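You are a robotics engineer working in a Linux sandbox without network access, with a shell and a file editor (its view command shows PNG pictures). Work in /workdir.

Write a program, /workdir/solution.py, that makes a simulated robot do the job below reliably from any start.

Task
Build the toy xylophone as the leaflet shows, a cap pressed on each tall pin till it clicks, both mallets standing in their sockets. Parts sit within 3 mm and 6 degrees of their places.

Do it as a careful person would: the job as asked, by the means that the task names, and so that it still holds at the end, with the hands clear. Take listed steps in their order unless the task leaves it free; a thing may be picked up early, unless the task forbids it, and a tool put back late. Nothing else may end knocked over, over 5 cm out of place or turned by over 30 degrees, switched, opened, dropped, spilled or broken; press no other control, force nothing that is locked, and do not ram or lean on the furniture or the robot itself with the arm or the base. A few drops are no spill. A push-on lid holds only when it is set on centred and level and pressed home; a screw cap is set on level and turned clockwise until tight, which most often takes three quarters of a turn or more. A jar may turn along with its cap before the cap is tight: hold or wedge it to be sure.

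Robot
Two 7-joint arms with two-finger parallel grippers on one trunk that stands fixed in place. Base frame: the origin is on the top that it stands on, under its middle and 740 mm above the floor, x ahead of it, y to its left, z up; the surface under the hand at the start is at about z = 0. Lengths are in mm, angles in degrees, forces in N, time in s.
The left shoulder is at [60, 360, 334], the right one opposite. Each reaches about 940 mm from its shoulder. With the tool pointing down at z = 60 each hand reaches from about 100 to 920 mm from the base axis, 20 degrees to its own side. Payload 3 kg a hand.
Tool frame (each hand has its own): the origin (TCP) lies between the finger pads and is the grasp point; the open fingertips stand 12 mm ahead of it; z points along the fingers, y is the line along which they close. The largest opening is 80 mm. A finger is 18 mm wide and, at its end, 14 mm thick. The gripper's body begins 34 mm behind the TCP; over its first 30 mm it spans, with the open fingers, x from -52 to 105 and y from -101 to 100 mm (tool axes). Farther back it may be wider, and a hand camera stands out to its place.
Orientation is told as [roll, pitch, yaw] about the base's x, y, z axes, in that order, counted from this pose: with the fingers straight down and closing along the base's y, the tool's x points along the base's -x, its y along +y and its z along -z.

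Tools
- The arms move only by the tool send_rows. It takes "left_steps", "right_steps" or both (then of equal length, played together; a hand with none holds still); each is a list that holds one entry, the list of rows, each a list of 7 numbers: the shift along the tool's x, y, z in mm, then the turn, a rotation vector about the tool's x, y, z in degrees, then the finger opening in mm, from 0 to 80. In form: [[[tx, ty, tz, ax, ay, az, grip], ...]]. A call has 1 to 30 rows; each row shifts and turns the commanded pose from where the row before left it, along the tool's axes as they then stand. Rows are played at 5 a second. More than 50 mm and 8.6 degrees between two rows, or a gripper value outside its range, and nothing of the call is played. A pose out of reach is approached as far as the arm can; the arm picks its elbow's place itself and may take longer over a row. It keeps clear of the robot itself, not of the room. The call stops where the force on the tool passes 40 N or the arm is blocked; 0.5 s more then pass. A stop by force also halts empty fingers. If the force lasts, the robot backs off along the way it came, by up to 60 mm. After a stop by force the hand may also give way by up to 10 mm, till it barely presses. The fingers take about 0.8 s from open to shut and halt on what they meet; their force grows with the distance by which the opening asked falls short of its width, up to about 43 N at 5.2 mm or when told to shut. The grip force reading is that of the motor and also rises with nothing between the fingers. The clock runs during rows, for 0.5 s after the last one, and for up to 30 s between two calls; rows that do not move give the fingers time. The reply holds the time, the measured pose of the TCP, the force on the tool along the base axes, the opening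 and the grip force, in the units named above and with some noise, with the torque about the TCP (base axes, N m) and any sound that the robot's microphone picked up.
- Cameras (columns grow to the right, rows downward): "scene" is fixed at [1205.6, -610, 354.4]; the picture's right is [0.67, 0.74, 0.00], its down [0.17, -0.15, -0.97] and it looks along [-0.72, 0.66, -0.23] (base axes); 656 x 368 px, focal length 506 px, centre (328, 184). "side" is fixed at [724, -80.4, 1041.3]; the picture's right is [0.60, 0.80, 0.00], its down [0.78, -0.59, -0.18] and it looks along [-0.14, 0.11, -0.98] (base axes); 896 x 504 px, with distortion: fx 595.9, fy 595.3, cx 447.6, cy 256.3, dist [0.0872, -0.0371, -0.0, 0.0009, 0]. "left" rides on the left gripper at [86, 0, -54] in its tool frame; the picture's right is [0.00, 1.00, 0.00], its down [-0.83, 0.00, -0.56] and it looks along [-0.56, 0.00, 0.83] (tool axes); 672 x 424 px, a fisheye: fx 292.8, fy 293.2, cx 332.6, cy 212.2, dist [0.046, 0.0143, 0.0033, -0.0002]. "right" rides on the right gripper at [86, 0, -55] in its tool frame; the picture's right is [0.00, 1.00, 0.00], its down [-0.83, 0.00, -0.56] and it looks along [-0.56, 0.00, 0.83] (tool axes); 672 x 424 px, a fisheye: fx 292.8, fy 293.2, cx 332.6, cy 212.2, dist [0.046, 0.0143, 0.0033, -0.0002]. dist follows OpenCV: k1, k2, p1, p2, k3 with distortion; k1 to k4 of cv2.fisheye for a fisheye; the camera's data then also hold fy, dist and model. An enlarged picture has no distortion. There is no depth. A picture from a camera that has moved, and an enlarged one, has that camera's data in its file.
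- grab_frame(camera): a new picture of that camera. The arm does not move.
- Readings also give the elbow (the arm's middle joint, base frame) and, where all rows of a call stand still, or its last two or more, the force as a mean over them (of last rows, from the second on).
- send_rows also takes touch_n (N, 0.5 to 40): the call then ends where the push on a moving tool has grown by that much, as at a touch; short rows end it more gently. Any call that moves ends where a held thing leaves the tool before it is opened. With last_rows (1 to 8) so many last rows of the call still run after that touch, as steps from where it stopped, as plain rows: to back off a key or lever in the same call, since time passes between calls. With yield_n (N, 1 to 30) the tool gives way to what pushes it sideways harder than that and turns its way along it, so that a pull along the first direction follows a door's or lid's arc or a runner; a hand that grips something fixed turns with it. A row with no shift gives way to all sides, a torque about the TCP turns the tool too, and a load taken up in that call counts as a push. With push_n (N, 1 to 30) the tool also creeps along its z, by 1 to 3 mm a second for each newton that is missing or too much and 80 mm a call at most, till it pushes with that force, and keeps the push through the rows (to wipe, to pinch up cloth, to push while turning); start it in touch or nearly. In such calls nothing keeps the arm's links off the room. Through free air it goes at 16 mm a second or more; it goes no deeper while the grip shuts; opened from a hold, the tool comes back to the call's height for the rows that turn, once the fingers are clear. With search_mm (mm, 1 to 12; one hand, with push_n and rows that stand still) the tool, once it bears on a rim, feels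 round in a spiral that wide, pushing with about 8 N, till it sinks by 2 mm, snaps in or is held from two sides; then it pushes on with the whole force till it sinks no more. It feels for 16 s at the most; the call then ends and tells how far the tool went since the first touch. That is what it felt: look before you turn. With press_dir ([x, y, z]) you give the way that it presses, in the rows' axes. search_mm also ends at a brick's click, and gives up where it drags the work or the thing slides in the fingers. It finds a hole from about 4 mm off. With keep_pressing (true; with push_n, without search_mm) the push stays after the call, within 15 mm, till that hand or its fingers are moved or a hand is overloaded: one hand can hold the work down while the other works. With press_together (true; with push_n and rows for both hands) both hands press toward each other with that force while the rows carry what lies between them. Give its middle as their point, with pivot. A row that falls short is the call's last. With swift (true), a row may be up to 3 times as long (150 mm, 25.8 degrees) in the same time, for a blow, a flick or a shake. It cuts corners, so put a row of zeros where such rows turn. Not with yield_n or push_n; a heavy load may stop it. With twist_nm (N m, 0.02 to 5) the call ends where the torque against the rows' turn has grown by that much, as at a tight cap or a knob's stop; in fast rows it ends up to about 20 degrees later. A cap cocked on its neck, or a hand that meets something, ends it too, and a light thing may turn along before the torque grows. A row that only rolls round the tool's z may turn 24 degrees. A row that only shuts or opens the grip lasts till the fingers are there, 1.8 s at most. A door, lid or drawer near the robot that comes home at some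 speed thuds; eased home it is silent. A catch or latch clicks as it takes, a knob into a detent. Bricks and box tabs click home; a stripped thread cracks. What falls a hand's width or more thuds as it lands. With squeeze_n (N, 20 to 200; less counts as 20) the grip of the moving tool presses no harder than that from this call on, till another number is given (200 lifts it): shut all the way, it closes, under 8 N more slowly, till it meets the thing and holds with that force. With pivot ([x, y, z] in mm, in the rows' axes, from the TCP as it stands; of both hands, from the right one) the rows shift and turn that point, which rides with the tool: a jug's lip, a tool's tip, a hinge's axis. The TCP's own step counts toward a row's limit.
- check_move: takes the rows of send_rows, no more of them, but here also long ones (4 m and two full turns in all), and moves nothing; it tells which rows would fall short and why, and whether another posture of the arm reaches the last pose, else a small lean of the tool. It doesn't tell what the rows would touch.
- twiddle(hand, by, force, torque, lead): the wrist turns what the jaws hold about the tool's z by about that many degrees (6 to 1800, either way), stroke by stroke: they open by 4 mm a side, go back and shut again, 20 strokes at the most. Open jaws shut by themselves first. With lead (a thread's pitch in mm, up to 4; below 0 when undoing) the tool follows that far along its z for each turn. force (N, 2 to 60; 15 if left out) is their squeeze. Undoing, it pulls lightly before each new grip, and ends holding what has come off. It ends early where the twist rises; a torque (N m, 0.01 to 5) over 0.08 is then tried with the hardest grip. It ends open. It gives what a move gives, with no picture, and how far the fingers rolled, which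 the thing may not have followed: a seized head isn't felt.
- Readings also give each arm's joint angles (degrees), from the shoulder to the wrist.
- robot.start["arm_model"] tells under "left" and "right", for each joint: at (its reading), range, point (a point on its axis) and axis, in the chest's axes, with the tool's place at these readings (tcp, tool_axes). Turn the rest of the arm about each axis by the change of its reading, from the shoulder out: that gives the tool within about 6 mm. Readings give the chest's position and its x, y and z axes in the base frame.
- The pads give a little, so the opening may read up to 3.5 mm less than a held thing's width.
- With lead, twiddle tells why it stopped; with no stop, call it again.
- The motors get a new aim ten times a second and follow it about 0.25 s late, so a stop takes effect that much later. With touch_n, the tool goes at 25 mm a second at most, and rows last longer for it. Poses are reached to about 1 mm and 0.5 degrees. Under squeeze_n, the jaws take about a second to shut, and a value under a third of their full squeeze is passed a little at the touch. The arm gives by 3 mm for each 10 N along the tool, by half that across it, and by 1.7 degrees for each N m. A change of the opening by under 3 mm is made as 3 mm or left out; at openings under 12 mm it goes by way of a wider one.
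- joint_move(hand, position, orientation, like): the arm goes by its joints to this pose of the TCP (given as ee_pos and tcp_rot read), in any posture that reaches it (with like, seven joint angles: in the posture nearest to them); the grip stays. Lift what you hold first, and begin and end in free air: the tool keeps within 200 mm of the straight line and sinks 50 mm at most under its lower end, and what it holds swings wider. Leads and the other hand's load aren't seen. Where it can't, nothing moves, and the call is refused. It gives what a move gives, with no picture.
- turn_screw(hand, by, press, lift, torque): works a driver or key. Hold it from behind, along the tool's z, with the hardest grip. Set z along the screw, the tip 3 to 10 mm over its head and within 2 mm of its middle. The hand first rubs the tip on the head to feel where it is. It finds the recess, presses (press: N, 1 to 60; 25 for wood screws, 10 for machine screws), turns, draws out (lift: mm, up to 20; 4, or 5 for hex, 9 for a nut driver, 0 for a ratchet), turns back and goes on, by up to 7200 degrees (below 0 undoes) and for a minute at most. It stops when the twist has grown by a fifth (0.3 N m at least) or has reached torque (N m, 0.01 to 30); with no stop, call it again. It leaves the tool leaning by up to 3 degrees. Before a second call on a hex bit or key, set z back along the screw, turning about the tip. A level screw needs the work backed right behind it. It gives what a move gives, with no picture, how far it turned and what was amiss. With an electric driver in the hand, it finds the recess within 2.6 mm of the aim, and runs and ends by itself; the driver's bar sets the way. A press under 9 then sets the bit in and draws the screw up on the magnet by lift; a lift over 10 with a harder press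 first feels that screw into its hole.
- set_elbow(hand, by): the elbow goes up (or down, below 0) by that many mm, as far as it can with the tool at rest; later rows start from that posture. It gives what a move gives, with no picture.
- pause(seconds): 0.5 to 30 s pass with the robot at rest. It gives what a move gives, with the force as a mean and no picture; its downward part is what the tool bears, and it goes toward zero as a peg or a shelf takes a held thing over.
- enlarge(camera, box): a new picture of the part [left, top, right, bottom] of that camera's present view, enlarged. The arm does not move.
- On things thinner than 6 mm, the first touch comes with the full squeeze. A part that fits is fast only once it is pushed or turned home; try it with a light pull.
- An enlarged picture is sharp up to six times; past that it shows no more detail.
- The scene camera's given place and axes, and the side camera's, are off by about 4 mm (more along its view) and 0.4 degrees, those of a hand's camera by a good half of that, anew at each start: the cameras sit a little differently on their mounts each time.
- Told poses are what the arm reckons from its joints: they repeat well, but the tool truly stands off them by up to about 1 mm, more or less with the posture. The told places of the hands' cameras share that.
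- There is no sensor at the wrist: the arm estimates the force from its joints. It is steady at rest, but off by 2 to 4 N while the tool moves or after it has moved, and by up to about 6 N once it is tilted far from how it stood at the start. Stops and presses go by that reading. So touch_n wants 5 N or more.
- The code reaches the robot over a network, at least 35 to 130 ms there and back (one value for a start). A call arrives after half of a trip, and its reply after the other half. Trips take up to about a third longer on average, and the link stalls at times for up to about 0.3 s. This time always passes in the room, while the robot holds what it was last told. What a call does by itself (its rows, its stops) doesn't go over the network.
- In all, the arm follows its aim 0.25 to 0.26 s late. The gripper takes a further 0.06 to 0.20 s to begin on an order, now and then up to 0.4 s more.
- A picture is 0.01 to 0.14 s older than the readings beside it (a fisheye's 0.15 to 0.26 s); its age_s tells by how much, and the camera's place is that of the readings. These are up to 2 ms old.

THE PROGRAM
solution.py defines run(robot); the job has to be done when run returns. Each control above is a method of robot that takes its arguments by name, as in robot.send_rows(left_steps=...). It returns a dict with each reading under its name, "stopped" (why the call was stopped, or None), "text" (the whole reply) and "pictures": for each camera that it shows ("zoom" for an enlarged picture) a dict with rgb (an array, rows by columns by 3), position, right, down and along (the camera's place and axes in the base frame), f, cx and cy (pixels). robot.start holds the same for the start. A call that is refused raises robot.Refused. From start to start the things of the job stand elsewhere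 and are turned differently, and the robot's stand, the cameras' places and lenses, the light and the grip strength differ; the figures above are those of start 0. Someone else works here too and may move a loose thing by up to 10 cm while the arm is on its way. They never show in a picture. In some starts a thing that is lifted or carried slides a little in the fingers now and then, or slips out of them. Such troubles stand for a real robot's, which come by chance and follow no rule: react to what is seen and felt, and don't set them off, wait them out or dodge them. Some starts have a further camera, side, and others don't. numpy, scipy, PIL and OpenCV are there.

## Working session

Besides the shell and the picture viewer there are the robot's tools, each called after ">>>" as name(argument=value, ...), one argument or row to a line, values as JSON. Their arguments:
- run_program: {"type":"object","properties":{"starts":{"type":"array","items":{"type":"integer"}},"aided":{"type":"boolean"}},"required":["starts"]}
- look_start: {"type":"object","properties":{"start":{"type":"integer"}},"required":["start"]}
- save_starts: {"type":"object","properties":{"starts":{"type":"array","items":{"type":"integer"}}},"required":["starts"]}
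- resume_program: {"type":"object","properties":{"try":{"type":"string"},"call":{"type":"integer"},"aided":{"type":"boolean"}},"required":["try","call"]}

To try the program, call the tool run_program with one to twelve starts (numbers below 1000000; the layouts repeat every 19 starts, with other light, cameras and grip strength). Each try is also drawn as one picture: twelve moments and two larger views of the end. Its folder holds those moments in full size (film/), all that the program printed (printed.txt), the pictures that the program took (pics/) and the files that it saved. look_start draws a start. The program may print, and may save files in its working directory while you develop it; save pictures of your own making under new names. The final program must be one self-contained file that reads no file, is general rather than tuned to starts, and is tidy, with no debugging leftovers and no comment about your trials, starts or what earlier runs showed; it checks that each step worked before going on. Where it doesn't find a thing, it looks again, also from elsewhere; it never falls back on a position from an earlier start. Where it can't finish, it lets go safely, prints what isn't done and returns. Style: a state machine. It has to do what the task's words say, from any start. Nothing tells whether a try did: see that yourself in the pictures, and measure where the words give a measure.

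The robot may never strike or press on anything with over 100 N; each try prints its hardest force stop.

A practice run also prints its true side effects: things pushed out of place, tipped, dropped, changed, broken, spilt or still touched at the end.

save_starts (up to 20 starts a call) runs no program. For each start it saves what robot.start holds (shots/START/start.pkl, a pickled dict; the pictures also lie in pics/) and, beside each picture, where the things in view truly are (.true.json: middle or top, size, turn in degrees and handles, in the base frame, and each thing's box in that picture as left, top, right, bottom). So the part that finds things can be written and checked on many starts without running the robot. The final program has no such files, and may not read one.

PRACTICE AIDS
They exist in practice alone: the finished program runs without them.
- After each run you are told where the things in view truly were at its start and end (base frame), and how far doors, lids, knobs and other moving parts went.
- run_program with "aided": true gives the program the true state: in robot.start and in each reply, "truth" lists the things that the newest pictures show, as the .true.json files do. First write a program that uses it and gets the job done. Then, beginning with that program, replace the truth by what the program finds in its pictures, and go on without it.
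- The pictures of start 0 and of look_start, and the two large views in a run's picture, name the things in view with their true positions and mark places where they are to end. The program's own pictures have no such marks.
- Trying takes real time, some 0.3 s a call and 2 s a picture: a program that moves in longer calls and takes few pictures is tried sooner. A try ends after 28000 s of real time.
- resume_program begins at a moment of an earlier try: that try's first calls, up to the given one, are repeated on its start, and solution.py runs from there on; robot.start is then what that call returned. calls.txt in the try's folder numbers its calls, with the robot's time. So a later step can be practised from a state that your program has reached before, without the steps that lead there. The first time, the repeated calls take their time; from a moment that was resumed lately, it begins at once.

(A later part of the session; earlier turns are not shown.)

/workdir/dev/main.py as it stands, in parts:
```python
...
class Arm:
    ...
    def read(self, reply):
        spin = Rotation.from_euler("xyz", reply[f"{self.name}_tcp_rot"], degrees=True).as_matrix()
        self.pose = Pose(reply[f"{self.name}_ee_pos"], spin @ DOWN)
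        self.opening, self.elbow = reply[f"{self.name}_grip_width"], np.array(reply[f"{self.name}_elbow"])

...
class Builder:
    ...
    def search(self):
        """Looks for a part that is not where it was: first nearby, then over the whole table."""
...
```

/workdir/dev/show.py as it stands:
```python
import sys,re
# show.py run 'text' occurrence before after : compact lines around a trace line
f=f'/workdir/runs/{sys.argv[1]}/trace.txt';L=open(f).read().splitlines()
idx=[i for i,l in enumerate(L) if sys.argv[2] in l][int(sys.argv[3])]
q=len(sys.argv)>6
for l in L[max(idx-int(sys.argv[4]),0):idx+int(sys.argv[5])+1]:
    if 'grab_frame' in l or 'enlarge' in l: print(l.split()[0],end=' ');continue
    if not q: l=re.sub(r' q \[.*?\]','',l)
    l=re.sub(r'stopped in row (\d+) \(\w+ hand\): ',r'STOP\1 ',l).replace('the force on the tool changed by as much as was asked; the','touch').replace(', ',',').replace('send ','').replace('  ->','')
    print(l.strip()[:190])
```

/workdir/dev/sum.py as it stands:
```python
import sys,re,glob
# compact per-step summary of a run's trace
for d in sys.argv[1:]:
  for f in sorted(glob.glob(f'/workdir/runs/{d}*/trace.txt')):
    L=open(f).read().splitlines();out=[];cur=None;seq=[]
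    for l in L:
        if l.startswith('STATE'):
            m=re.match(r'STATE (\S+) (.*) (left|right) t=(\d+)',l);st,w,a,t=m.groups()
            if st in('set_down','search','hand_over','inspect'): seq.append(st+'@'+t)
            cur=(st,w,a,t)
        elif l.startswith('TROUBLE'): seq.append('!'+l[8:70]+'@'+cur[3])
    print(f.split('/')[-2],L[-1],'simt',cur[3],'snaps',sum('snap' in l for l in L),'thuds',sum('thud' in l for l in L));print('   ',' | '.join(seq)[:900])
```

>>> run_program(
  starts=[2,4,6,12],
)

```text
start 2: the program ran to its end; ended at 229 s after 172 calls; force stops 0; side effects: none; picture: runs/029_start2/film.png
truly, at the start (base frame, mm): xylophone frame middle [533.0, -206.0, 26.0], turned 87.0 degrees; red xylophone bar middle [450.0, 140.0, 5.0], turned -90.0 degrees; orange xylophone bar middle [450.0, 100.0, 5.0], turned -90.0 degrees; yellow xylophone bar middle [460.0, 60.0, 5.0], turned -90.0 degrees; green xylophone bar middle [466.0, 17.0, 5.0], turned -85.0 degrees; teal xylophone bar middle [655.0, 237.0, 5.0], turned -90.0 degrees; blue xylophone bar middle [598.0, 194.0, 5.0], turned -87.0 degrees; purple xylophone bar middle [597.0, 145.0, 5.0], turned -88.0 degrees; pink xylophone bar middle [585.0, 100.0, 5.0], turned -90.0 degrees; xylophone mallet middle [451.0, 180.0, 10.0], turned -90.0 degrees; xylophone mallet middle [444.0, 242.0, 10.0], turned -94.0 degrees; pin cap middle [677.0, 11.0, 8.0], turned 15.0 degrees; pin cap middle [677.0, -49.0, 8.0], turned 105.0 degrees; pin cap middle [589.0, -13.0, 8.0], turned -25.0 degrees; pin cap middle [604.0, 33.0, 8.0], turned 2.0 degrees; pin cap middle [672.0, 61.0, 8.0], turned -100.0 degrees
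truly, at the end (base frame, mm): xylophone frame middle [533.0, -206.0, 26.0], turned 87.0 degrees; red xylophone bar middle [525.0, -335.0, 35.0], turned -94.0 degrees; orange xylophone bar middle [528.0, -263.0, 41.0], turned 112.0 degrees; yellow xylophone bar middle [460.0, 60.0, 5.0], turned -90.0 degrees; green xylophone bar middle [466.0, 17.0, 5.0], turned -85.0 degrees; teal xylophone bar middle [655.0, 237.0, 5.0], turned -90.0 degrees; blue xylophone bar middle [598.0, 194.0, 5.0], turned -87.0 degrees; purple xylophone bar middle [597.0, 145.0, 5.0], turned -88.0 degrees; pink xylophone bar middle [585.0, 100.0, 5.0], turned -90.0 degrees; xylophone mallet middle [451.0, 180.0, 10.0], turned -90.0 degrees; xylophone mallet middle [444.0, 242.0, 10.0], turned -94.0 degrees; pin cap middle [677.0, 11.0, 8.0], turned 15.0 degrees; pin cap middle [677.0, -49.0, 8.0], turned 105.0 degrees; pin cap middle [589.0, -13.0, 8.0], turned -25.0 degrees; pin cap middle [604.0, 33.0, 8.0], turned 2.0 degrees; pin cap middle [672.0, 61.0, 8.0], turned -100.0 degrees
Trouble: the orange bar is no longer in the right hand
Trouble: the orange bar did not stay in its place
Trouble: there is no place to set the orange bar down
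Trouble: there is no place to set the orange bar down
Trouble: there is no place to set the orange bar down
Trouble: there is no place to set the orange bar down
Trouble: there is no place to set the orange bar down
Trouble: there is no place to set the orange bar down
Trouble: there is no place to set the orange bar down
Trouble: there is no place to set the orange bar down
Trouble: there is no place to set the orange bar down
Trouble: there is no place to set the orange bar down
Trouble: there is no place to set the orange bar down
Not done: the orange bar on its pins
Not done: the yellow bar on its pins
Not done: the green bar on its pins
Not done: the teal bar on its pins
Not done: the blue bar on its pins
Not done: the purple bar on its pins
Not done: the pink bar on its pins
Not done: a cap on the red bar's tall pin
Not done: a cap on the orange bar's tall pin
Not done: a cap on the yellow bar's tall pin
Not done: a cap on the green bar's tall pin
Not done: a cap on the teal bar's tall pin
Not done: a cap on the blue bar's tall pin
Not done: a cap on the purple bar's tall pin
Not done: a cap on the pink bar's tall pin
Not done: a mallet in socket 1
Not done: a mallet in socket 2

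start 4: the program ran to its end; ended at 2642 s after 2684 calls; force stops 0; side effects: xylo cap6 on the floor; picture: runs/029_start4/film.png
truly, at the start (base frame, mm): xylophone frame middle [514.0, -225.0, 26.0], turned -58.0 degrees; red xylophone bar middle [450.0, 140.0, 5.0], turned -90.0 degrees; orange xylophone bar middle [450.0, 100.0, 5.0], turned -90.0 degrees; yellow xylophone bar middle [460.0, 60.0, 5.0], turned -90.0 degrees; green xylophone bar middle [460.0, 20.0, 5.0], turned -90.0 degrees; teal xylophone bar middle [633.0, 233.0, 5.0], turned -103.0 degrees; blue xylophone bar middle [605.0, 180.0, 5.0], turned -90.0 degrees; purple xylophone bar middle [605.0, 140.0, 5.0], turned -90.0 degrees; pink xylophone bar middle [585.0, 100.0, 5.0], turned -90.0 degrees; xylophone mallet middle [451.0, 180.0, 10.0], turned -90.0 degrees; xylophone mallet middle [438.0, 242.0, 10.0], turned -74.0 degrees; pin cap middle [556.0, -16.0, 8.0], turned 120.0 degrees; pin cap middle [676.0, -13.0, 8.0], turned 82.0 degrees; pin cap middle [607.0, -10.0, 8.0], turned 6.0 degrees; pin cap middle [589.0, 40.0, 8.0], turned -87.0 degrees; pin cap middle [662.0, 101.0, 8.0], turned -93.0 degrees
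truly, at the end (base frame, mm): xylophone frame middle [514.0, -226.0, 26.0], turned -58.0 degrees; red xylophone bar middle [446.0, -115.0, 35.0], turned 122.0 degrees; orange xylophone bar middle [466.0, -147.0, 35.0], turned -59.0 degrees; yellow xylophone bar middle [484.0, -178.0, 35.0], turned -58.0 degrees; green xylophone bar middle [504.0, -210.0, 35.0], turned -58.0 degrees; teal xylophone bar middle [523.0, -241.0, 35.0], turned 122.0 degrees; blue xylophone bar middle [543.0, -273.0, 35.0], turned -58.0 degrees; purple xylophone bar middle [562.0, -304.0, 35.0], turned -58.0 degrees; pink xylophone bar middle [582.0, -336.0, 35.0], turned -58.0 degrees; xylophone mallet middle [451.0, 180.0, 10.0], turned -90.0 degrees; xylophone mallet middle [438.0, 242.0, 10.0], turned -74.0 degrees; pin cap middle [481.0, -94.0, 49.0], turned 127.0 degrees; pin cap middle [552.0, -224.0, 49.0], turned 69.0 degrees; pin cap middle [535.0, -191.0, 49.0], turned -7.0 degrees; pin cap middle [570.0, -256.0, 49.0], turned -119.0 degrees; pin cap middle [498.0, -126.0, 49.0], turned -126.0 degrees
Trouble: the orange bar is no longer in the left hand
Trouble: the teal bar is no longer in the left hand
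Trouble: the blue bar is no longer in the right hand
Trouble: the blue bar did not stay in its place
Trouble: the pink bar stands on a pin
Trouble: the cap is no longer in the right hand
Trouble: no cap is to be made out where one seemed to be
Trouble: the cap does not lie between the fingers as it should
Trouble: no cap is to be made out where one seemed to be
Trouble: no hand gets at the cap
Trouble: no cap is to be made out where one seemed to be
Trouble: no cap is to be made out where one seemed to be
Trouble: no cap is to be made out where one seemed to be
Trouble: no cap is to be made out where one seemed to be
Trouble: no cap is to be made out where one seemed to be
Trouble: no cap is to be made out where one seemed to be
Trouble: the cap does not lie between the fingers as it should
Trouble: no cap is to be made out where one seemed to be
Trouble: no cap is to be made out where one seemed to be
Trouble: the fingers did not close on the cap
Trouble: the fingers did not close on the cap
Trouble: the cap is not where it was
Not done: a cap on the pink bar's tall pin
Not done: a mallet in socket 1
Not done: a mallet in socket 2

start 6: the program ran to its end; ended at 1020 s after 846 calls; force stops 0; side effects: none; picture: runs/029_start6/film.png
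truly, at the start (base frame, mm): xylophone frame middle [553.0, -129.0, 26.0], turned -59.0 degrees; red xylophone bar middle [450.0, 240.0, 5.0], turned -90.0 degrees; orange xylophone bar middle [450.0, 200.0, 5.0], turned -90.0 degrees; yellow xylophone bar middle [460.0, 160.0, 5.0], turned -90.0 degrees; green xylophone bar middle [460.0, 120.0, 5.0], turned -90.0 degrees; teal xylophone bar middle [603.0, 322.0, 5.0], turned -93.0 degrees; blue xylophone bar middle [602.0, 278.0, 5.0], turned -90.0 degrees; purple xylophone bar middle [605.0, 240.0, 5.0], turned -90.0 degrees; pink xylophone bar middle [585.0, 200.0, 5.0], turned -90.0 degrees; xylophone mallet middle [451.0, 280.0, 10.0], turned -90.0 degrees; xylophone mallet middle [437.0, 342.0, 10.0], turned -81.0 degrees; pin cap middle [637.0, 117.0, 8.0], turned -76.0 degrees; pin cap middle [673.0, 119.0, 8.0], turned -36.0 degrees; pin cap middle [560.0, 78.0, 8.0], turned -158.0 degrees; pin cap middle [625.0, 154.0, 8.0], turned 100.0 degrees; pin cap middle [653.0, 74.0, 8.0], turned 146.0 degrees
truly, at the end (base frame, mm): xylophone frame middle [552.0, -129.0, 26.0], turned -59.0 degrees; red xylophone bar middle [486.0, -18.0, 35.0], turned -59.0 degrees; orange xylophone bar middle [505.0, -50.0, 35.0], turned -60.0 degrees; yellow xylophone bar middle [524.0, -82.0, 35.0], turned 120.0 degrees; green xylophone bar middle [542.0, -113.0, 35.0], turned -59.0 degrees; teal xylophone bar middle [561.0, -145.0, 35.0], turned 120.0 degrees; blue xylophone bar middle [580.0, -177.0, 35.0], turned 121.0 degrees; purple xylophone bar middle [599.0, -209.0, 35.0], turned 121.0 degrees; pink xylophone bar middle [617.0, -240.0, 35.0], turned -59.0 degrees; xylophone mallet middle [680.0, -204.0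, 86.0], turned -14.0 degrees; xylophone mallet middle [657.0, -165.0, 86.0], turned 15.0 degrees; pin cap middle [608.0, -161.0, 49.0], turned -83.0 degrees; pin cap middle [625.0, -193.0, 49.0], turned -141.0 degrees; pin cap middle [522.0, 3.0, 49.0], turned -156.0 degrees; pin cap middle [556.0, -63.0, 49.0], turned 85.0 degrees; pin cap middle [591.0, -128.0, 49.0], turned 132.0 degrees
Trouble: the cap is no longer in the left hand
Trouble: the cap did not stay in its place
Trouble: the cap is no longer in the left hand

start 12: the program ran to its end; ended at 1610 s after 1384 calls; force stops 0; side effects: none; picture: runs/029_start12/film.png
truly, at the start (base frame, mm): xylophone frame middle [537.0, -140.0, 26.0], turned 40.0 degrees; red xylophone bar middle [450.0, 240.0, 5.0], turned -90.0 degrees; orange xylophone bar middle [450.0, 200.0, 5.0], turned -90.0 degrees; yellow xylophone bar middle [460.0, 160.0, 5.0], turned -90.0 degrees; green xylophone bar middle [434.0, 116.0, 5.0], turned -89.0 degrees; teal xylophone bar middle [610.0, 343.0, 5.0], turned -79.0 degrees; blue xylophone bar middle [632.0, 286.0, 5.0], turned -84.0 degrees; purple xylophone bar middle [605.0, 240.0, 5.0], turned -90.0 degrees; pink xylophone bar middle [597.0, 197.0, 5.0], turned -89.0 degrees; xylophone mallet middle [451.0, 280.0, 10.0], turned -90.0 degrees; xylophone mallet middle [417.0, 348.0, 10.0], turned -72.0 degrees; pin cap middle [660.0, 54.0, 8.0], turned 137.0 degrees; pin cap middle [571.0, 121.0, 8.0], turned 104.0 degrees; pin cap middle [583.0, 59.0, 8.0], turned 5.0 degrees; pin cap middle [675.0, 134.0, 8.0], turned 148.0 degrees; pin cap middle [601.0, 155.0, 8.0], turned -80.0 degrees
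truly, at the end (base frame, mm): xylophone frame middle [538.0, -120.0, 26.0], turned 41.0 degrees; red xylophone bar middle [440.0, -205.0, 35.0], turned -139.0 degrees; orange xylophone bar middle [468.0, -181.0, 35.0], turned -139.0 degrees; yellow xylophone bar middle [496.0, -157.0, 35.0], turned -139.0 degrees; green xylophone bar middle [524.0, -133.0, 35.0], turned -139.0 degrees; teal xylophone bar middle [553.0, -109.0, 35.0], turned -139.0 degrees; blue xylophone bar middle [580.0, -85.0, 35.0], turned -139.0 degrees; purple xylophone bar middle [608.0, -59.0, 35.0], turned -138.0 degrees; pink xylophone bar middle [617.0, -35.0, 42.0], turned -138.0 degrees; xylophone mallet middle [590.0, 19.0, 86.0], turned 26.0 degrees; xylophone mallet middle [556.0, -10.0, 86.0], turned 5.0 degrees; pin cap middle [472.0, -128.0, 49.0], turned 117.0 degrees; pin cap middle [443.0, -151.0, 49.0], turned 95.0 degrees; pin cap middle [413.0, -173.0, 49.0], turned -27.0 degrees; pin cap middle [589.0, -37.0, 49.0], turned 133.0 degrees; pin cap middle [560.0, -60.0, 49.0], turned -99.0 degrees
Trouble: the pink bar is no longer in the left hand
Trouble: the cap stands on its pin's tip
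Trouble: the cap stands on its pin's tip
Trouble: the cap stands on its pin's tip
Trouble: the cap stands on its pin's tip
Trouble: the cap stands on its pin's tip
Trouble: the cap stands on its pin's tip
Trouble: the cap stands on its pin's tip
No click was heard from a cap on the pink bar's tall pin
Trouble: the mallet is no longer in the right hand
Trouble: the mallet did not stay in its place
Trouble: the fingers did not close on the pink bar
Trouble: the fingers did not close on the pink bar
Trouble: the fingers did not close on the pink bar
Trouble: the fingers did not close on the pink bar
Trouble: the fingers did not close on the pink bar
Trouble: the fingers did not close on the pink bar
Trouble: the fingers did not close on the pink bar
Trouble: the fingers did not close on the pink bar
Trouble: the fingers did not close on the pink bar
Trouble: the fingers did not close on the pink bar
Trouble: the fingers did not close on the pink bar
Trouble: the fingers did not close on the pink bar
Not done: the pink bar on its pins
Not done: a cap on the pink bar's tall pin
```

```bash
cd /workdir; python3 dev/sum.py 029; grep -n "DROP\|LOOSE\|TROUBLE" runs/029_start12/trace.txt | cut -c1-200 | head -20; python3 dev/show.py 029_start12 'TROUBLE the pink bar is no longer' 0 22 40
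```

```text
029_start12 END real 2516 cpu 150 done 16 troubles 22 simt 1601 snaps 7 thuds 0
    !the pink bar is no longer in the left hand@316 | !the cap stands on its pin's tip@649 | set_down@680 | !the cap stands on its pin's tip@720 | set_down@740 | !the cap stands on its pin's tip@784 | set_down@804 | !the cap stands on its pin's tip@849 | !the cap stands on its pin's tip@878 | !the cap stands on its pin's tip@908 | !the cap stands on its pin's tip@937 | set_down@967 | hand_over@1091 | !the mallet is no longer in the right hand@1114 | !the mallet did not stay in its place@1120 | hand_over@1170 | hand_over@1234 | inspect@1275 | search@1285 | !the fingers did not close on the pink bar@1405 | !the fingers did not close on the pink bar@1421 | !the fingers did not close on the pink bar@1438 | !the fingers did not close on the pink bar@1454 | !the fingers did not close on the pink bar@1472 | !the fingers did not close on the pink bar@1488 | !the fingers did not close on the pink bar
029_start2 END real 277 cpu 36 done 1 troubles 13 simt 214 snaps 0 thuds 0
    !the orange bar is no longer in the right hand@124 | !the orange bar did not stay in its place@140 | set_down@214 | !there is no place to set the orange bar down@214 | set_down@214 | !there is no place to set the orange bar down@214 | set_down@214 | !there is no place to set the orange bar down@214 | set_down@214 | !there is no place to set the orange bar down@214 | set_down@214 | !there is no place to set the orange bar down@214 | set_down@214 | !there is no place to set the orange bar down@214 | set_down@214 | !there is no place to set the orange bar down@214 | set_down@214 | !there is no place to set the orange bar down@214 | set_down@214 | !there is no place to set the orange bar down@214 | set_down@214 | !there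 is no place to set the orange bar down@214 | set_down@214 | !there is no place to set the orange bar down@214
029_start4 END real 3614 cpu 377 done 15 troubles 22 simt 2639 snaps 7 thuds 1
    !the orange bar is no longer in the left hand@108 | !the teal bar is no longer in the left hand@212 | !the blue bar is no longer in the right hand@322 | !the blue bar did not stay in its place@334 | !the pink bar stands on a pin@479 | !the cap is no longer in the right hand@561 | !no cap is to be made out where one seemed to be@634 | !the cap does not lie between the fingers as it should@753 | !no cap is to be made out where one seemed to be@755 | set_down@981 | !no hand gets at the cap@1032 | search@1093 | !no cap is to be made out where one seemed to be@1197 | search@1228 | !no cap is to be made out where one seemed to be@1382 | search@1412 | !no cap is to be made out where one seemed to be@1567 | search@1606 | !no cap is to be made out where one seemed to be@1761 | search@1782 | !no cap is to be made out where one seemed to be@1920 | search@1954 | !no cap is to be made out where one s
029_start6 END real 1305 cpu 99 done 18 troubles 3 simt 1012 snaps 8 thuds 0
    set_down@284 | !the cap is no longer in the left hand@495 | !the cap did not stay in its place@502 | !the cap is no longer in the left hand@671 | set_down@757 | hand_over@902 | hand_over@969 | inspect@1010
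407:DROP pink bar [636.3, -55.7, 59.4] y-50.3 t1.7
409:DROP tilted
411:TROUBLE the pink bar is no longer in the left hand
832:TROUBLE the cap stands on its pin's tip
862:    LOOSE [('[675.0, 14.8, 8.3] y0.0 t0.0', [0.0, 0.0, 1.0], 'E')] 1
910:TROUBLE the cap stands on its pin's tip
940:    LOOSE [('[670.7, 10.2, 7.9] y0.0 t0.0', [0.0, 0.0, 1.0], 'E')] 1
987:TROUBLE the cap stands on its pin's tip
1018:    LOOSE [('[673.8, 6.6, 8.1] y0.0 t0.0', [0.0, 0.0, 1.0], 'E')] 1
1057:TROUBLE the cap stands on its pin's tip
1079:TROUBLE the cap stands on its pin's tip
1112:TROUBLE the cap stands on its pin's tip
1146:TROUBLE the cap stands on its pin's tip
1173:    LOOSE [('[670.0, 28.6, 7.8] y0.0 t0.0', [0.0, 0.0, 1.0], 'E')] 1
1324:DROP mallet [549.8, 1.4, 189.3] y90.6 t83.1
1326:TROUBLE the mallet is no longer in the right hand
1349:TROUBLE the mallet did not stay in its place
1365:    LOOSE [] 2
1671:    LOOSE [('[619.7, -34.0, 39.8] y130.8 t36.4', [-0.46, -0.37, 0.8], 'D')] 1
1685:    LOOSE [('[617.8, -34.7, 41.8] y131.7 t49.3', [0.57, 0.5, -0.65], 'E')] 1
#291 l 2 [596.5,200.4,28.9] [-0.2,0.1,0.2] w 32.2 F [1.0,-0.8,0.4]
#292 l 5 {'touch_n': 7} -> [597.1,199.2,14.7] [-0.2,0.1,0.2] w 32.2 F [0.8,-0.2,-0.5]
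#293 l 2 [597.1,199.3,14.9] [-0.2,0.1,0.2] w 22.2 F [0.7,0.1,0.4]
#294 l 3 [597.4,199.6,30.1] [-0.2,0.1,0.2] w 22.2 F [2.3,-1.0,-0.3]
#295 l 3 [597.6,199.1,85.3] [-0.1,0.1,0.2] w 22.2 F [1.0,-0.5,0.1]
STATE deliver the pink bar on its pins left t=316 cpu=23
#296 fit find_in_hand [597.7,200.2,75.4] y0.1 t0.3 d [0.17,1.12,0.01] [-0.1,-0.3,-0.3] n127 s1.00 f1.00 b1.00
STATE seat_bar the pink bar on its pins left t=316 cpu=23
#298 l 8 [636.2,-57.9,76.8] [-1.8,0.4,-49.8] w 22.2 F [1.2,-0.2,-0.6]
#299 fit find_in_hand [636.4,-57.0,67.3] y-49.9 t1.7 d [-0.63,-0.1,0.43] [-0.0,0.2,0.0] n127 s1.00 f1.00 b1.00
#300 fit track_frame [536.6,-139.3,0.0] y39.9 t0.0 d [0.58,1.16,0.0] [0.0,0.0,0.0] n800 s0.86 f0.93 b0.85
#301 l 2 [636.6,-57.1,72.6] [-2.3,0.6,-50.2] w 22.2 F [0.7,-0.8,0.3]
#302 l 2 [635.1,-56.7,69.0] [-2.0,-0.1,-49.7] w 22.2 F [1.0,0.1,-0.3]
#303 l 2 [636.5,-57.5,67.7] [-2.5,0.1,-50.2] w 22.2 F [0.3,-0.8,0.9]
#304 l 1 [636.1,-56.6,68.9] [-1.8,0.4,-50.2] w 22.2 F [0.9,-1.3,-0.2]
DROP pink bar [636.3,-55.7,59.4] y-50.3 t1.7
#305 l 8 [635.6,-56.8,113.6] [-46.1,0.4,-50.1] w 22.2 F [0.6,-0.5,-0.5]
DROP tilted
#306 l 8 [635.5,-56.8,113.3] [-46.1,0.4,-50.1] w 0.0 F [0.6,-0.5,-0.6]
TROUBLE the pink bar is no longer in the left hand
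STATE recover the pink bar on its pins left t=327 cpu=23
#307 l 2 [635.5,-56.8,113.3] [-46.0,0.4,-50.1] w 0.0 F [0.6,-0.6,-0.6]
STATE check_seat the pink bar on its pins left t=328 cpu=23
#308 fit track_frame [537.7,-138.2,0.0] y40.0 t0.0 d [1.52,0.08,0.0] [0.0,0.0,0.1] n1104 s0.84 f0.88 b0.84
fit offsets [636.5,-56.4,33.7] y128.9 t1.1 d [-0.71,1.27,-1.29] [0.0,-1.1,-1.1] n140 s0.36 f0.41 b0.38
fit offsets [636.8,-54.4,43.9] y130.6 t0.7 d [0.62,-0.25,4.93] [-0.0,-0.7,0.7] n140 s0.59 f0.45 b0.52
fit offsets [637.0,-55.3,39.4] y129.8 t4.2 d [-0.37,0.16,1.41] [-0.0,0.2,-0.2] n140 s0.39 f0.43 b0.41
fit offsets [634.8,-53.7,42.0] y128.8 t4.2 d [2.7,0.79,3.87] [-0.1,-0.2,-1.2] n140 s0.57 f0.45 b0.47
#310 l 18 [503.0,-102.2,240.2] [-0.1,0.0,-136.0] w 79.8 F [0.4,0.1,-0.8]
#311 fit track_frame [536.5,-139.5,0.0] y39.9 t0.0 d [-1.8,-0.21,0.0] [0.0,0.0,-0.1] n1445 s0.78 f0.93 b0.82
fit track_frame [536.6,-139.5,0.0] y39.9 t0.0 d [-1.72,-0.27,0.0] [0.0,0.0,-0.1] n1217 s0.71 f0.92 b0.79
fit track_frame [536.5,-139.6,0.0] y39.9 t0.0 d [-0.04,-0.01,0.0] [0.0,0.0,-0.0] n1383 s0.77 f0.93 b0.81
fit track_frame [532.0,-143.4,0.0] y39.8 t0.0 d [1.0,0.02,0.0] [0.0,0.0,-0.0] n1361 s0.38 f0.64 b0.43
fit track_frame [536.5,-139.6,0.0] y39.9 t0.0 d [3.35,0.05,0.0] [0.0,0.0,0.0] n1276 s0.77 f0.95 b0.80
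fit track_frame [536.5,-139.6,0.0] y39.9 t0.0 d [-0.11,0.05,0.0] [0.0,0.0,0.0] n1389 s0.78 f0.93 b0.82
fit track_frame [536.5,-139.5,0.0] y39.9 t0.0 d [-3.57,0.08,0.0] [0.0,0.0,0.0] n1446 s0.79 f0.93 b0.82
fit track_frame [543.0,-134.1,0.0] y39.8 t0.0 d [1.44,0.06,0.0] [0.0,0.0,-0.1] n1332 s0.31 f0.65 b0.31
fit track_frame [536.5,-139.6,0.0] y39.9 t0.0 d [-0.04,-0.02,0.0] [0.0,0.0,-0.0] n1386 s0.77 f0.93 b0.81
fit offsets [635.0,-57.1,34.9] y129.9 t0.0 d [-0.0,1.01,-0.12] [0.0,0.0,0.0] n28 s0.21 f1.00 b0.12
fit offsets [634.8,-57.3,38.8] y129.9 t0.0 d [-0.0,1.27,-0.15] [0.0,-0.0,-0.0] n29 s0.24 f1.00 b0.14
fit offsets [634.6,-57.5,37.8] y129.8 t4.0 d [0.0,1.52,-0.18] [0.0,-0.0,-0.1] n30 s0.20 f1.00 b0.12
fit offsets [635.1,-57.1,37.9] y130.0 t4.0 d [-0.0,0.93,-0.11] [0.0,0.0,0.1] n28 s0.21 f1.00 b0.12
#313 l 8 [503.2,-101.9,240.1] [-0.2,-0.1,-86.4] w 79.8 F [0.1,-1.4,0.4]
#314 fit track_frame [536.9,-139.6,0.0] y39.8 t0.0 d [0.33,-0.32,0.0] [0.0,0.0,-0.1] n1589 s0.79 f0.95 b0.82
fit offsets [638.4,-58.6,36.5] y130.7 t1.3 d [-2.68,-0.28,1.55] [0.0,1.3,0.9] n140 s0.39 f0.51 b0.42
fit offsets [637.0,-58.7,40.9] y130.1 t1.9 d [-1.94,0.85,1.92] [0.0,1.9,0.3] n140 s0.46 f0.51 b0.51
fit offsets [637.7,-58.8,39.2] y129.8 t4.4 d [-2.46,0.39,0.99] [0.0,0.4,-0.0] n140 s0.46 f0.51 b0.53
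fit offsets [637.5,-57.9,38.5] y131.2 t4.4 d [-1.54,-0.1,0.56] [0.0,-0.4,1.4] n140 s0.42 f0.50 b0.42
#316 l 8 [503.3,-102.2,239.7] [0.0,0.2,-35.9] w 79.8 F [1.5,-0.2,0.0]
#317 fit track_frame [537.0,-138.9,0.0] y39.8 t0.0 d [0.52,0.51,0.0] [0.0,0.0,-0.0] n1600 s0.81 f0.96 b0.87
fit offsets [636.8,-58.1,33.2] y130.6 t1.4 d [-1.71,1.15,-1.78] [0.1,-1.4,0.8] n140 s0.63 f0.52 b0.49
fit offsets [635.8,-59.6,37.3] y130.1 t0.1 d [-2.29,2.86,-1.67] [0.1,0.1,0.3] n140 s0.55 f0.51 b0.46
fit offsets [636.1,-59.7,38.1] y129.0 t4.2 d [-2.46,2.69,-0.11] [0.1,0.2,-0.8] n140 s0.55 f0.52 b0.52
fit offsets [636.1,-58.2,37.0] y129.6 t5.1 d [-1.42,1.75,-0.88] [0.1,-1.1,-0.2] n140 s0.42 f0.52 b0.40
STATE choose the pink bar on its pins left t=338 cpu=25
#319 l 7 [577.5,65.9,100.8] [0.0,-0.4,-15.2] w 49.8 F [1.7,-0.5,0.6]
```

```bash
cd /workdir; python3 - <<'E'
import re,glob,numpy as np
rows=[]
for f in sorted(glob.glob('runs/02[0-9]*/trace.txt')):
    L=open(f).read().splitlines();st=''
    i=0
    while i<len(L):
        l=L[i]
        if l.startswith('STATE'): st=l
        if 'fit offsets' in l and 'check_seat' in st and 'bar on its' in st:
            g=[tuple(map(float,re.search(r'n(\d+) s(\S+) f(\S+) b(\S+)',x).groups())) for x in L[i:i+4]];i+=4
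            b=max(g,key=lambda x:x[1]+.05*(x is g[0]));last=L[i].startswith('STATE') if i<len(L) else False
            rows.append((last,b,f[5:16],st[17:28],L[i][:22]));continue
        i+=1
acc=[r for r in rows if r[0]]
print(len(rows),len(acc))
A=np.array([r[1] for r in acc]);print(np.percentile(A,[0,1,5,25,50],axis=0))
for r in sorted(acc,key=lambda r:r[1][1]*r[1][2])[:16]: print(r)
print();print(*[r for r in rows if not r[0]][:30],sep='\n')
E
grep -n "track_frame" runs/029_start12/trace.txt | awk '{print $1,$4,$5,$7}' | awk 'NR%25==0' | tr '\n' ';' | cut -c1-1500
```

```text
210 193
[[115.       0.63     0.52     0.49  ]
 [137.88     0.95     0.8292   0.89  ]
 [140.       0.976    0.89     0.966 ]
 [143.       1.       0.99     1.    ]
 [156.       1.       1.       1.    ]]
(True, (140.0, 0.63, 0.52, 0.49), '029_start12', 'the pink ba', 'STATE choose the pink ')
(True, (175.0, 0.95, 0.85, 0.97), '026_start50', 'the orange ', 'STATE choose the orang')
(True, (175.0, 0.95, 0.86, 0.97), '022_start50', 'the orange ', 'STATE choose the orang')
(True, (183.0, 1.0, 0.82, 1.0), '022_start49', 'the red bar', 'STATE choose the red b')
(True, (183.0, 1.0, 0.83, 1.0), '022_start55', 'the red bar', 'STATE choose the red b')
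(True, (175.0, 0.96, 0.88, 0.98), '022_start55', 'the orange ', 'STATE choose the orang')
(True, (183.0, 1.0, 0.85, 1.0), '020_start11', 'the red bar', 'STATE choose the red b')
(True, (183.0, 1.0, 0.86, 1.0), '026_start50', 'the red bar', 'STATE choose the red b')
(True, (175.0, 0.97, 0.89, 0.98), '020_start11', 'the orange ', 'STATE choose the orang')
(True, (175.0, 0.97, 0.89, 0.98), '022_start49', 'the orange ', 'STATE choose the orang')
(True, (183.0, 1.0, 0.88, 1.0), '022_start50', 'the red bar', 'STATE choose the red b')
(True, (149.0, 0.99, 0.89, 1.0), '022_start49', 'the blue ba', 'STATE choose the blue ')
(True, (183.0, 0.98, 0.92, 0.96), '029_start12', 'the red bar', 'STATE choose the red b')
(True, (156.0, 1.0, 0.92, 1.0), '022_start45', 'the teal ba', 'STATE choose the teal ')
(True, (163.0, 0.99, 0.96, 0.98), '022_start45', 'the green b', 'STATE choose the green')
(True, (167.0, 0.96, 1.0, 0.98), '022_start54', 'the yellow ', 'STATE level_bar the ye')

(False, (146.0, 0.14, 0.0, 0.1), '026_start3/', 'the red bar', '  #70 send r 14  -> [4')
(False, (54.0, 0.41, 0.0, 0.54), '026_start3/', 'the red bar', '  #73 send r 8  -> [46')
(False, (97.0, 0.21, 0.0, 0.27), '026_start3/', 'the red bar', '  #76 send r 8  -> [46')
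(False, (183.0, 0.4, 0.0, 0.31), '026_start3/', 'the red bar', '  #79 send r 8  -> [46')
(False, (183.0, 0.21, 0.0, 0.22), '026_start3/', 'the red bar', 'TROUBLE the red bar di')
(False, (140.0, 0.59, 0.45, 0.52), '029_start12', 'the pink ba', '  #310 send l 18  -> [')
(False, (28.0, 0.21, 1.0, 0.12), '029_start12', 'the pink ba', '  #313 send l 8  -> [5')
(False, (140.0, 0.46, 0.51, 0.51), '029_start12', 'the pink ba', '  #316 send l 8  -> [5')
(False, (164.0, 0.26, 0.43, 0.22), '029_start2/', 'the orange ', '  #111 send r 11  -> [')
(False, (175.0, 0.26, 0.33, 0.24), '029_start2/', 'the orange ', '  #114 send r 8  -> [5')
(False, (175.0, 0.34, 0.3, 0.46), '029_start2/', 'the orange ', '  #117 send r 8  -> [5')
(False, (152.0, 0.39, 0.22, 0.38), '029_start2/', 'the orange ', '  #120 send r 8  -> [5')
(False, (148.0, 0.45, 0.2, 0.5), '029_start2/', 'the orange ', 'TROUBLE the orange bar')
(False, (149.0, 0.64, 0.38, 0.53), '029_start4/', 'the blue ba', '  #301 send r 8  -> [5')
(False, (149.0, 0.64, 0.34, 0.72), '029_start4/', 'the blue ba', '  #304 send r 8  -> [5')
(False, (149.0, 0.58, 0.2, 0.65), '029_start4/', 'the blue ba', '  #307 send r 8  -> [5')
(False, (149.0, 0.5, 0.23, 0.46), '029_start4/', 'the blue ba', 'TROUBLE the blue bar d')
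431: [536.5, -139.6, y39.9;893: [532.2, -139.5, y39.4;1099: [536.5, -130.2, y39.0;1233: [530.5, -125.5, y40.2;
```

```bash
cd /workdir; python3 dev/show.py 029_start12 'TROUBLE the fingers did not close on the pink' 0 42 22; python3 - <<'E'
import re,glob,numpy as np
out=[]
for f in sorted(glob.glob('runs/02[0-9]*/trace.txt')):
    L=open(f).read().splitlines()
    I=[i for i,l in enumerate(L) if l.startswith('STATE inspect')]
    if not I: continue
    g=[];views=0
    for l in L[I[0]+1:]:
        if l.startswith('STATE'): break
        views+='grab_frame' in l
        if 'fit offsets' in l and views==1: g.append(tuple(map(float,re.search(r'n(\d+) s(\S+) f(\S+) b(\S+)',l).groups())))
    if len(g)>=42:
        bars=[max(g[4*k:4*k+4],key=lambda x:x[1]) for k in range(8)]
        print(f[5:16],views,' '.join('%d:%.2f/%.2f'%b[:3] for b in bars),'|',' '.join('%.2f'%(b[1]*min(1,b[2]+.3)) for b in g[32:42]))
E
```

```text
#1134 r 8 [539.2,-121.0,219.9] [0.0,0.1,16.3] w 80.0 F [1.0,1.0,2.2]
#1135 #1137 r 8 [538.3,-120.0,219.6] [-0.3,-0.3,66.6] w 80.0 F [1.5,2.2,3.0]
#1138 #1140 r 8 [538.3,-120.3,220.8] [0.3,-0.3,116.5] w 80.0 F [0.6,0.9,1.2]
#1141 fit track_frame [538.5,-120.1,0.0] y40.4 t0.0 d [0.15,0.13,0.0] [0.0,0.0,-0.1] n1378 s0.86 f0.96 b0.84
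LOOSE [('[619.7,-34.0,39.8] y130.8 t36.4',[-0.46,-0.37,0.8],'D')] 1
STATE choose the pink bar on its pins right t=1362 cpu=132
way right cost 0.0 [589.8,19.5,148.5] y-154.1 t0.9 open 36.0 grip [-2.5,-0.6,-0.6] y91.1 t89.9
STATE examine the pink bar on its pins right t=1362 cpu=132
#1143 r 20 [612.9,-37.9,175.2] [-0.3,-0.2,-29.7] w 80.0 F [1.3,1.5,1.7]
#1144 #1146 r 8 [612.7,-37.8,235.1] [0.1,-0.2,20.5] w 80.0 F [1.1,1.6,1.1]
#1147 set_ r 0 {'hand': 'right','by': 150} -> [612.7,-38.1,234.2] [0.1,-0.2,20.4] w 80.0 F [1.3,1.4,2.8]
#1148 #1150 r 8 [613.2,-37.7,234.6] [0.0,-0.1,70.2] w 80.0 F [1.4,2.2,2.5]
#1151 #1153 r 8 [613.4,-37.5,175.2] [0.1,0.1,120.1] w 80.0 F [0.7,1.9,2.3]
#1154 set_ r 0 {'hand': 'right','by': 150} -> [613.6,-37.1,175.4] [0.1,-0.1,120.1] w 80.0 F [2.6,1.5,2.8]
#1155 LOOSE [('[617.8,-34.7,41.8] y131.7 t49.3',[0.57,0.5,-0.65],'E')] 1
STATE choose the pink bar on its pins right t=1385 cpu=140
#1157 r 20 [380.3,-620.4,450.8] [-0.2,0.1,-30.1] w 80.0 F [3.1,2.8,1.5]
#1159 l 21 [635.3,-34.4,136.1] [-40.4,0.1,-48.3] w 50.0 F [1.4,-1.7,0.5]
#1160 l 2 [634.1,-36.2,140.1] [-40.4,0.1,-48.2] w 50.0 F [2.9,-1.2,0.1]
way left cost 23.5 [633.8,-36.5,54.3] y131.7 t40.7 open 22.0 grip [-12.0,16.5,0.0] y-0.0 t90.0
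STATE aim the pink bar on its pins left t=1403 cpu=140
#1161 #1163 l 2 [633.0,-36.5,138.6] [-41.1,-0.2,-48.2] w 50.0 F [1.6,-0.8,0.7]
way left cost 21.6 [633.8,-36.5,54.3] y131.7 t40.7 open 22.0 grip [-12.0,16.5,0.0] y-0.0 t90.0
STATE grasp the pink bar on its pins left t=1405 cpu=141
#1164 l 4 [634.3,-36.9,82.1] [-40.6,-0.3,-48.3] w 22.0 F [1.7,-1.4,1.1]
#1165 fit grasp [621.3,-31.9,46.7] y131.7 t49.3 d [-0.2,6.67,0.19] [0.0,0.0,0.0] n90 s0.77 f0.73 b0.55
#1166 l 2 [637.8,-33.3,77.9] [-40.6,-0.3,-48.2] w 22.0 F [1.5,-1.4,1.0]
#1167 l 2 [636.7,-33.8,74.3] [-40.9,0.3,-48.2] w 22.0 F [1.8,-2.1,1.2]
#1168 l 2 [637.6,-33.4,73.3] [-40.6,-0.3,-48.7] w 22.0 F [1.3,-1.6,1.0]
#1169 l 2 [637.3,-34.1,73.1] [-40.6,-0.3,-48.2] w 22.0 F [0.8,-1.1,1.1]
#1170 l 5 {'touch_n': 7} -> [636.9,-33.8,58.6] [-40.8,0.1,-48.3] w 22.0 F [1.7,-1.2,0.1]
#1171 l 2 [637.1,-33.8,58.8] [-40.8,0.1,-48.2] w 0.0 F [1.3,-1.1,0.3]
#1172 l 2 [637.1,-33.8,58.8] [-40.8,0.1,-48.2] w 22.0 F [1.5,-1.2,0.2]
TROUBLE the fingers did not close on the pink bar
STATE recover the pink bar on its pins left t=1414 cpu=141
#1173 l 3 [636.4,-33.7,74.5] [-40.8,0.1,-48.2] w 22.0 F [2.8,-0.9,0.6]
#1174 l 2 [636.7,-34.0,95.9] [-40.8,0.1,-48.2] w 22.0 F [2.0,-0.7,-0.8]
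#1175 l 2 [636.7,-33.9,95.8] [-40.8,0.1,-48.2] w 50.0 F [1.9,-0.7,-0.5]
#1176 STATE choose the pink bar on its pins left t=1418 cpu=141
#1178 l 3 [629.8,-24.2,144.2] [-40.8,0.1,-48.2] w 50.0 F [2.0,-1.8,0.6]
way left cost 15.1 [629.3,-24.7,59.2] y131.7 t40.7 open 18.0 grip [0.0,16.5,0.0] y-0.0 t90.0
STATE aim the pink bar on its pins left t=1420 cpu=141
#1179 #1181 l 2 [629.5,-25.2,144.2] [-40.9,-0.2,-48.6] w 50.0 F [1.6,-1.2,0.5]
way left cost 15.2 [629.3,-24.7,59.2] y131.7 t40.7 open 18.0 grip [0.0,16.5,0.0] y-0.0 t90.0
STATE grasp the pink bar on its pins left t=1421 cpu=142
#1182 l 4 [628.8,-24.5,87.2] [-40.5,-0.4,-48.2] w 18.0 F [2.8,-2.1,1.1]
#1183 fit grasp [620.3,-28.1,49.6] y131.7 t49.3 d [3.48,3.35,-0.53] [0.0,0.0,0.0] n85 s0.74 f0.64 b0.72
#1184 l 2 [628.7,-20.7,80.5] [-40.8,0.3,-48.1] w 18.0 F [2.0,-0.9,0.5]
#1185 l 2 [628.2,-20.8,76.6] [-40.6,-0.2,-48.6] w 18.0 F [0.5,-1.6,0.0]
#1186 l 2 [628.2,-21.0,77.1] [-40.6,-0.2,-48.6] w 18.0 F [0.5,-1.9,0.3]
#1187 l 2 [628.3,-21.1,75.8] [-41.1,0.0,-48.1] w 18.0 F [2.0,-1.2,-0.6]
#1188 l 2 [628.2,-21.1,75.7] [-40.6,-0.2,-48.1] w 18.0 F [1.6,-0.5,0.5]
#1189 l 5 {'touch_n': 7} -> [628.6,-21.3,62.2] [-40.6,-0.2,-48.6] w 18.0 F [2.6,0.0,1.3]
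020_start11 2 0:0.00/0.00 0:0.00/0.00 0:0.00/0.00 0:0.00/0.00 29:1.00/1.00 138:1.00/0.98 143:1.00/0.98 140:0.81/0.96 | 0.00 0.00 0.00 0.00 0.00 0.94 1.00 0.89 1.00 1.00
020_start16 2 85:0.94/0.74 76:0.82/0.50 93:0.63/0.31 135:0.63/0.66 156:0.87/0.76 149:0.75/0.56 143:0.94/0.82 140:0.96/0.95 | 0.63 0.85 0.81 0.83 0.93 0.94 0.94 0.86 0.88 0.95
020_start18 1 183:0.80/0.90 175:0.71/0.64 167:0.78/0.87 163:0.88/0.91 156:0.91/0.90 149:0.95/0.88 143:0.91/0.94 140:0.99/0.97 | 0.74 0.77 0.95 1.00 0.97 0.97 0.92 1.00 0.88 1.00
020_start2/ 2 60:1.00/0.92 76:0.82/0.76 113:0.69/0.80 155:0.77/0.65 156:0.76/0.62 149:0.62/0.42 143:0.78/0.53 140:0.90/0.96 | 0.66 0.00 0.42 0.26 0.07 0.50 0.00 0.94 0.94 0.88
020_start3/ 2 16:1.00/1.00 56:1.00/1.00 93:1.00/1.00 130:0.75/0.96 156:0.99/0.97 149:1.00/1.00 143:0.78/0.77 140:0.76/0.61 | 0.00 0.00 0.00 1.00 0.94 1.00 0.39 0.11 0.98 1.00
020_start8/ 2 62:0.79/0.98 78:0.85/0.73 123:0.76/0.80 163:0.64/0.63 156:0.74/0.75 149:0.61/0.42 143:0.66/0.61 140:0.97/0.96 | 0.00 0.00 0.90 0.20 0.11 0.49 0.10 0.92 0.90 0.95
022_start42 2 0:0.00/0.00 0:0.00/0.00 0:0.00/0.00 20:1.00/0.90 46:1.00/0.98 76:1.00/1.00 113:0.97/0.99 140:0.96/0.96 | 0.00 0.00 0.00 0.00 1.00 1.00 1.00 0.94 1.00 1.00
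022_start43 2 108:0.97/1.00 128:0.97/0.96 145:0.95/0.89 163:0.97/0.95 156:0.98/0.96 149:1.00/1.00 143:0.64/0.44 140:0.73/0.77 | 0.00 1.00 1.00 1.00 1.00 1.00 0.06 0.97 0.82 0.92
022_start44 2 0:0.00/0.00 0:0.00/0.00 0:0.00/0.00 20:1.00/1.00 48:0.85/0.96 78:1.00/1.00 115:0.99/0.98 140:0.93/0.96 | 0.00 0.00 0.00 0.00 1.00 1.00 0.94 1.00 1.00 1.00
022_start45 2 88:0.85/0.77 81:0.73/0.47 98:0.65/0.45 151:0.62/0.72 156:0.81/0.78 149:0.84/0.75 143:0.95/0.94 140:0.98/0.95 | 0.87 0.97 1.00 0.97 1.00 1.00 0.97 1.00 0.93 0.88
022_start46 2 73:0.92/0.73 65:0.71/0.51 83:0.65/0.45 132:0.77/0.70 156:0.90/0.87 149:0.85/0.72 143:0.95/0.94 140:0.99/0.96 | 0.87 1.00 1.00 0.97 0.84 0.86 0.94 0.92 0.97 1.00
022_start47 3 0:0.00/0.00 0:0.00/0.00 0:0.00/0.00 28:1.00/0.96 53:0.98/0.92 84:1.00/1.00 122:1.00/0.98 140:0.90/0.96 | 0.00 0.00 0.00 0.00 1.00 0.83 0.97 1.00 1.00 0.95
022_start48 2 94:1.00/1.00 116:0.97/0.99 136:0.97/0.96 163:0.96/0.95 156:0.79/0.96 149:1.00/0.99 143:0.63/0.47 140:0.90/0.81 | 0.00 0.65 0.97 0.89 0.94 1.00 0.07 1.00 0.98 1.00
022_start49 2 0:0.00/0.00 0:0.00/0.00 0:0.00/0.00 0:0.00/0.00 19:1.00/1.00 127:1.00/0.98 143:0.99/0.95 140:0.91/0.95 | 0.00 0.00 0.00 0.00 0.00 1.00 0.97 0.92 1.00 1.00
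022_start54 2 105:0.63/0.78 94:0.72/0.64 89:0.63/0.34 133:0.64/0.62 156:0.63/0.79 149:0.81/0.70 143:0.92/0.94 140:0.99/0.96 | 0.89 0.89 0.85 0.97 0.89 0.86 0.94 0.94 0.80 0.95
022_start55 4 0:0.00/0.00 0:0.00/0.00 0:0.00/0.00 0:0.00/0.00 18:1.00/1.00 127:1.00/0.98 143:0.99/0.97 140:0.84/0.94 | 0.00 0.00 0.00 0.00 0.00 1.00 1.00 1.00 0.98 1.00
022_start56 2 183:0.92/0.90 175:0.90/0.84 167:0.89/0.92 163:0.92/0.93 156:0.92/0.92 149:0.96/0.91 143:0.95/0.92 140:0.98/0.96 | 0.83 0.84 0.97 1.00 0.97 1.00 1.00 0.94 1.00 1.00
026_start3/ 2 14:1.00/1.00 54:1.00/1.00 89:1.00/1.00 134:0.99/0.96 156:1.00/0.97 149:1.00/1.00 143:0.78/0.76 140:0.81/0.66 | 0.00 0.00 0.00 1.00 0.94 1.00 0.14 0.11 1.00 1.00
026_start44 2 0:0.00/0.00 0:0.00/0.00 0:0.00/0.00 20:1.00/0.95 48:0.85/0.96 77:1.00/0.99 113:1.00/0.99 140:0.95/0.96 | 0.00 0.00 0.00 0.00 1.00 1.00 1.00 1.00 1.00 1.00
026_start50 2 111:0.99/1.00 129:0.88/0.92 148:0.93/0.93 163:0.66/0.86 156:0.96/0.50 149:1.00/0.91 143:0.62/0.52 140:0.76/0.81 | 0.00 0.88 0.97 0.97 0.78 0.97 0.00 0.69 0.92 1.00
029_start12 5 0:0.00/0.00 0:0.00/0.00 10:0.90/1.00 69:0.80/1.00 143:1.00/0.98 149:1.00/1.00 143:0.83/0.82 140:0.46/0.31 | 0.00 0.00 0.00 0.00 1.00 1.00 1.00 0.13 0.98 1.00
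029_start6/ 2 0:0.00/0.00 0:0.00/0.00 0:0.00/0.00 27:1.00/0.78 52:0.94/0.96 82:1.00/1.00 120:1.00/0.98 140:0.96/0.96 | 0.00 0.00 0.00 0.00 1.00 1.00 1.00 0.97 1.00 1.00
```

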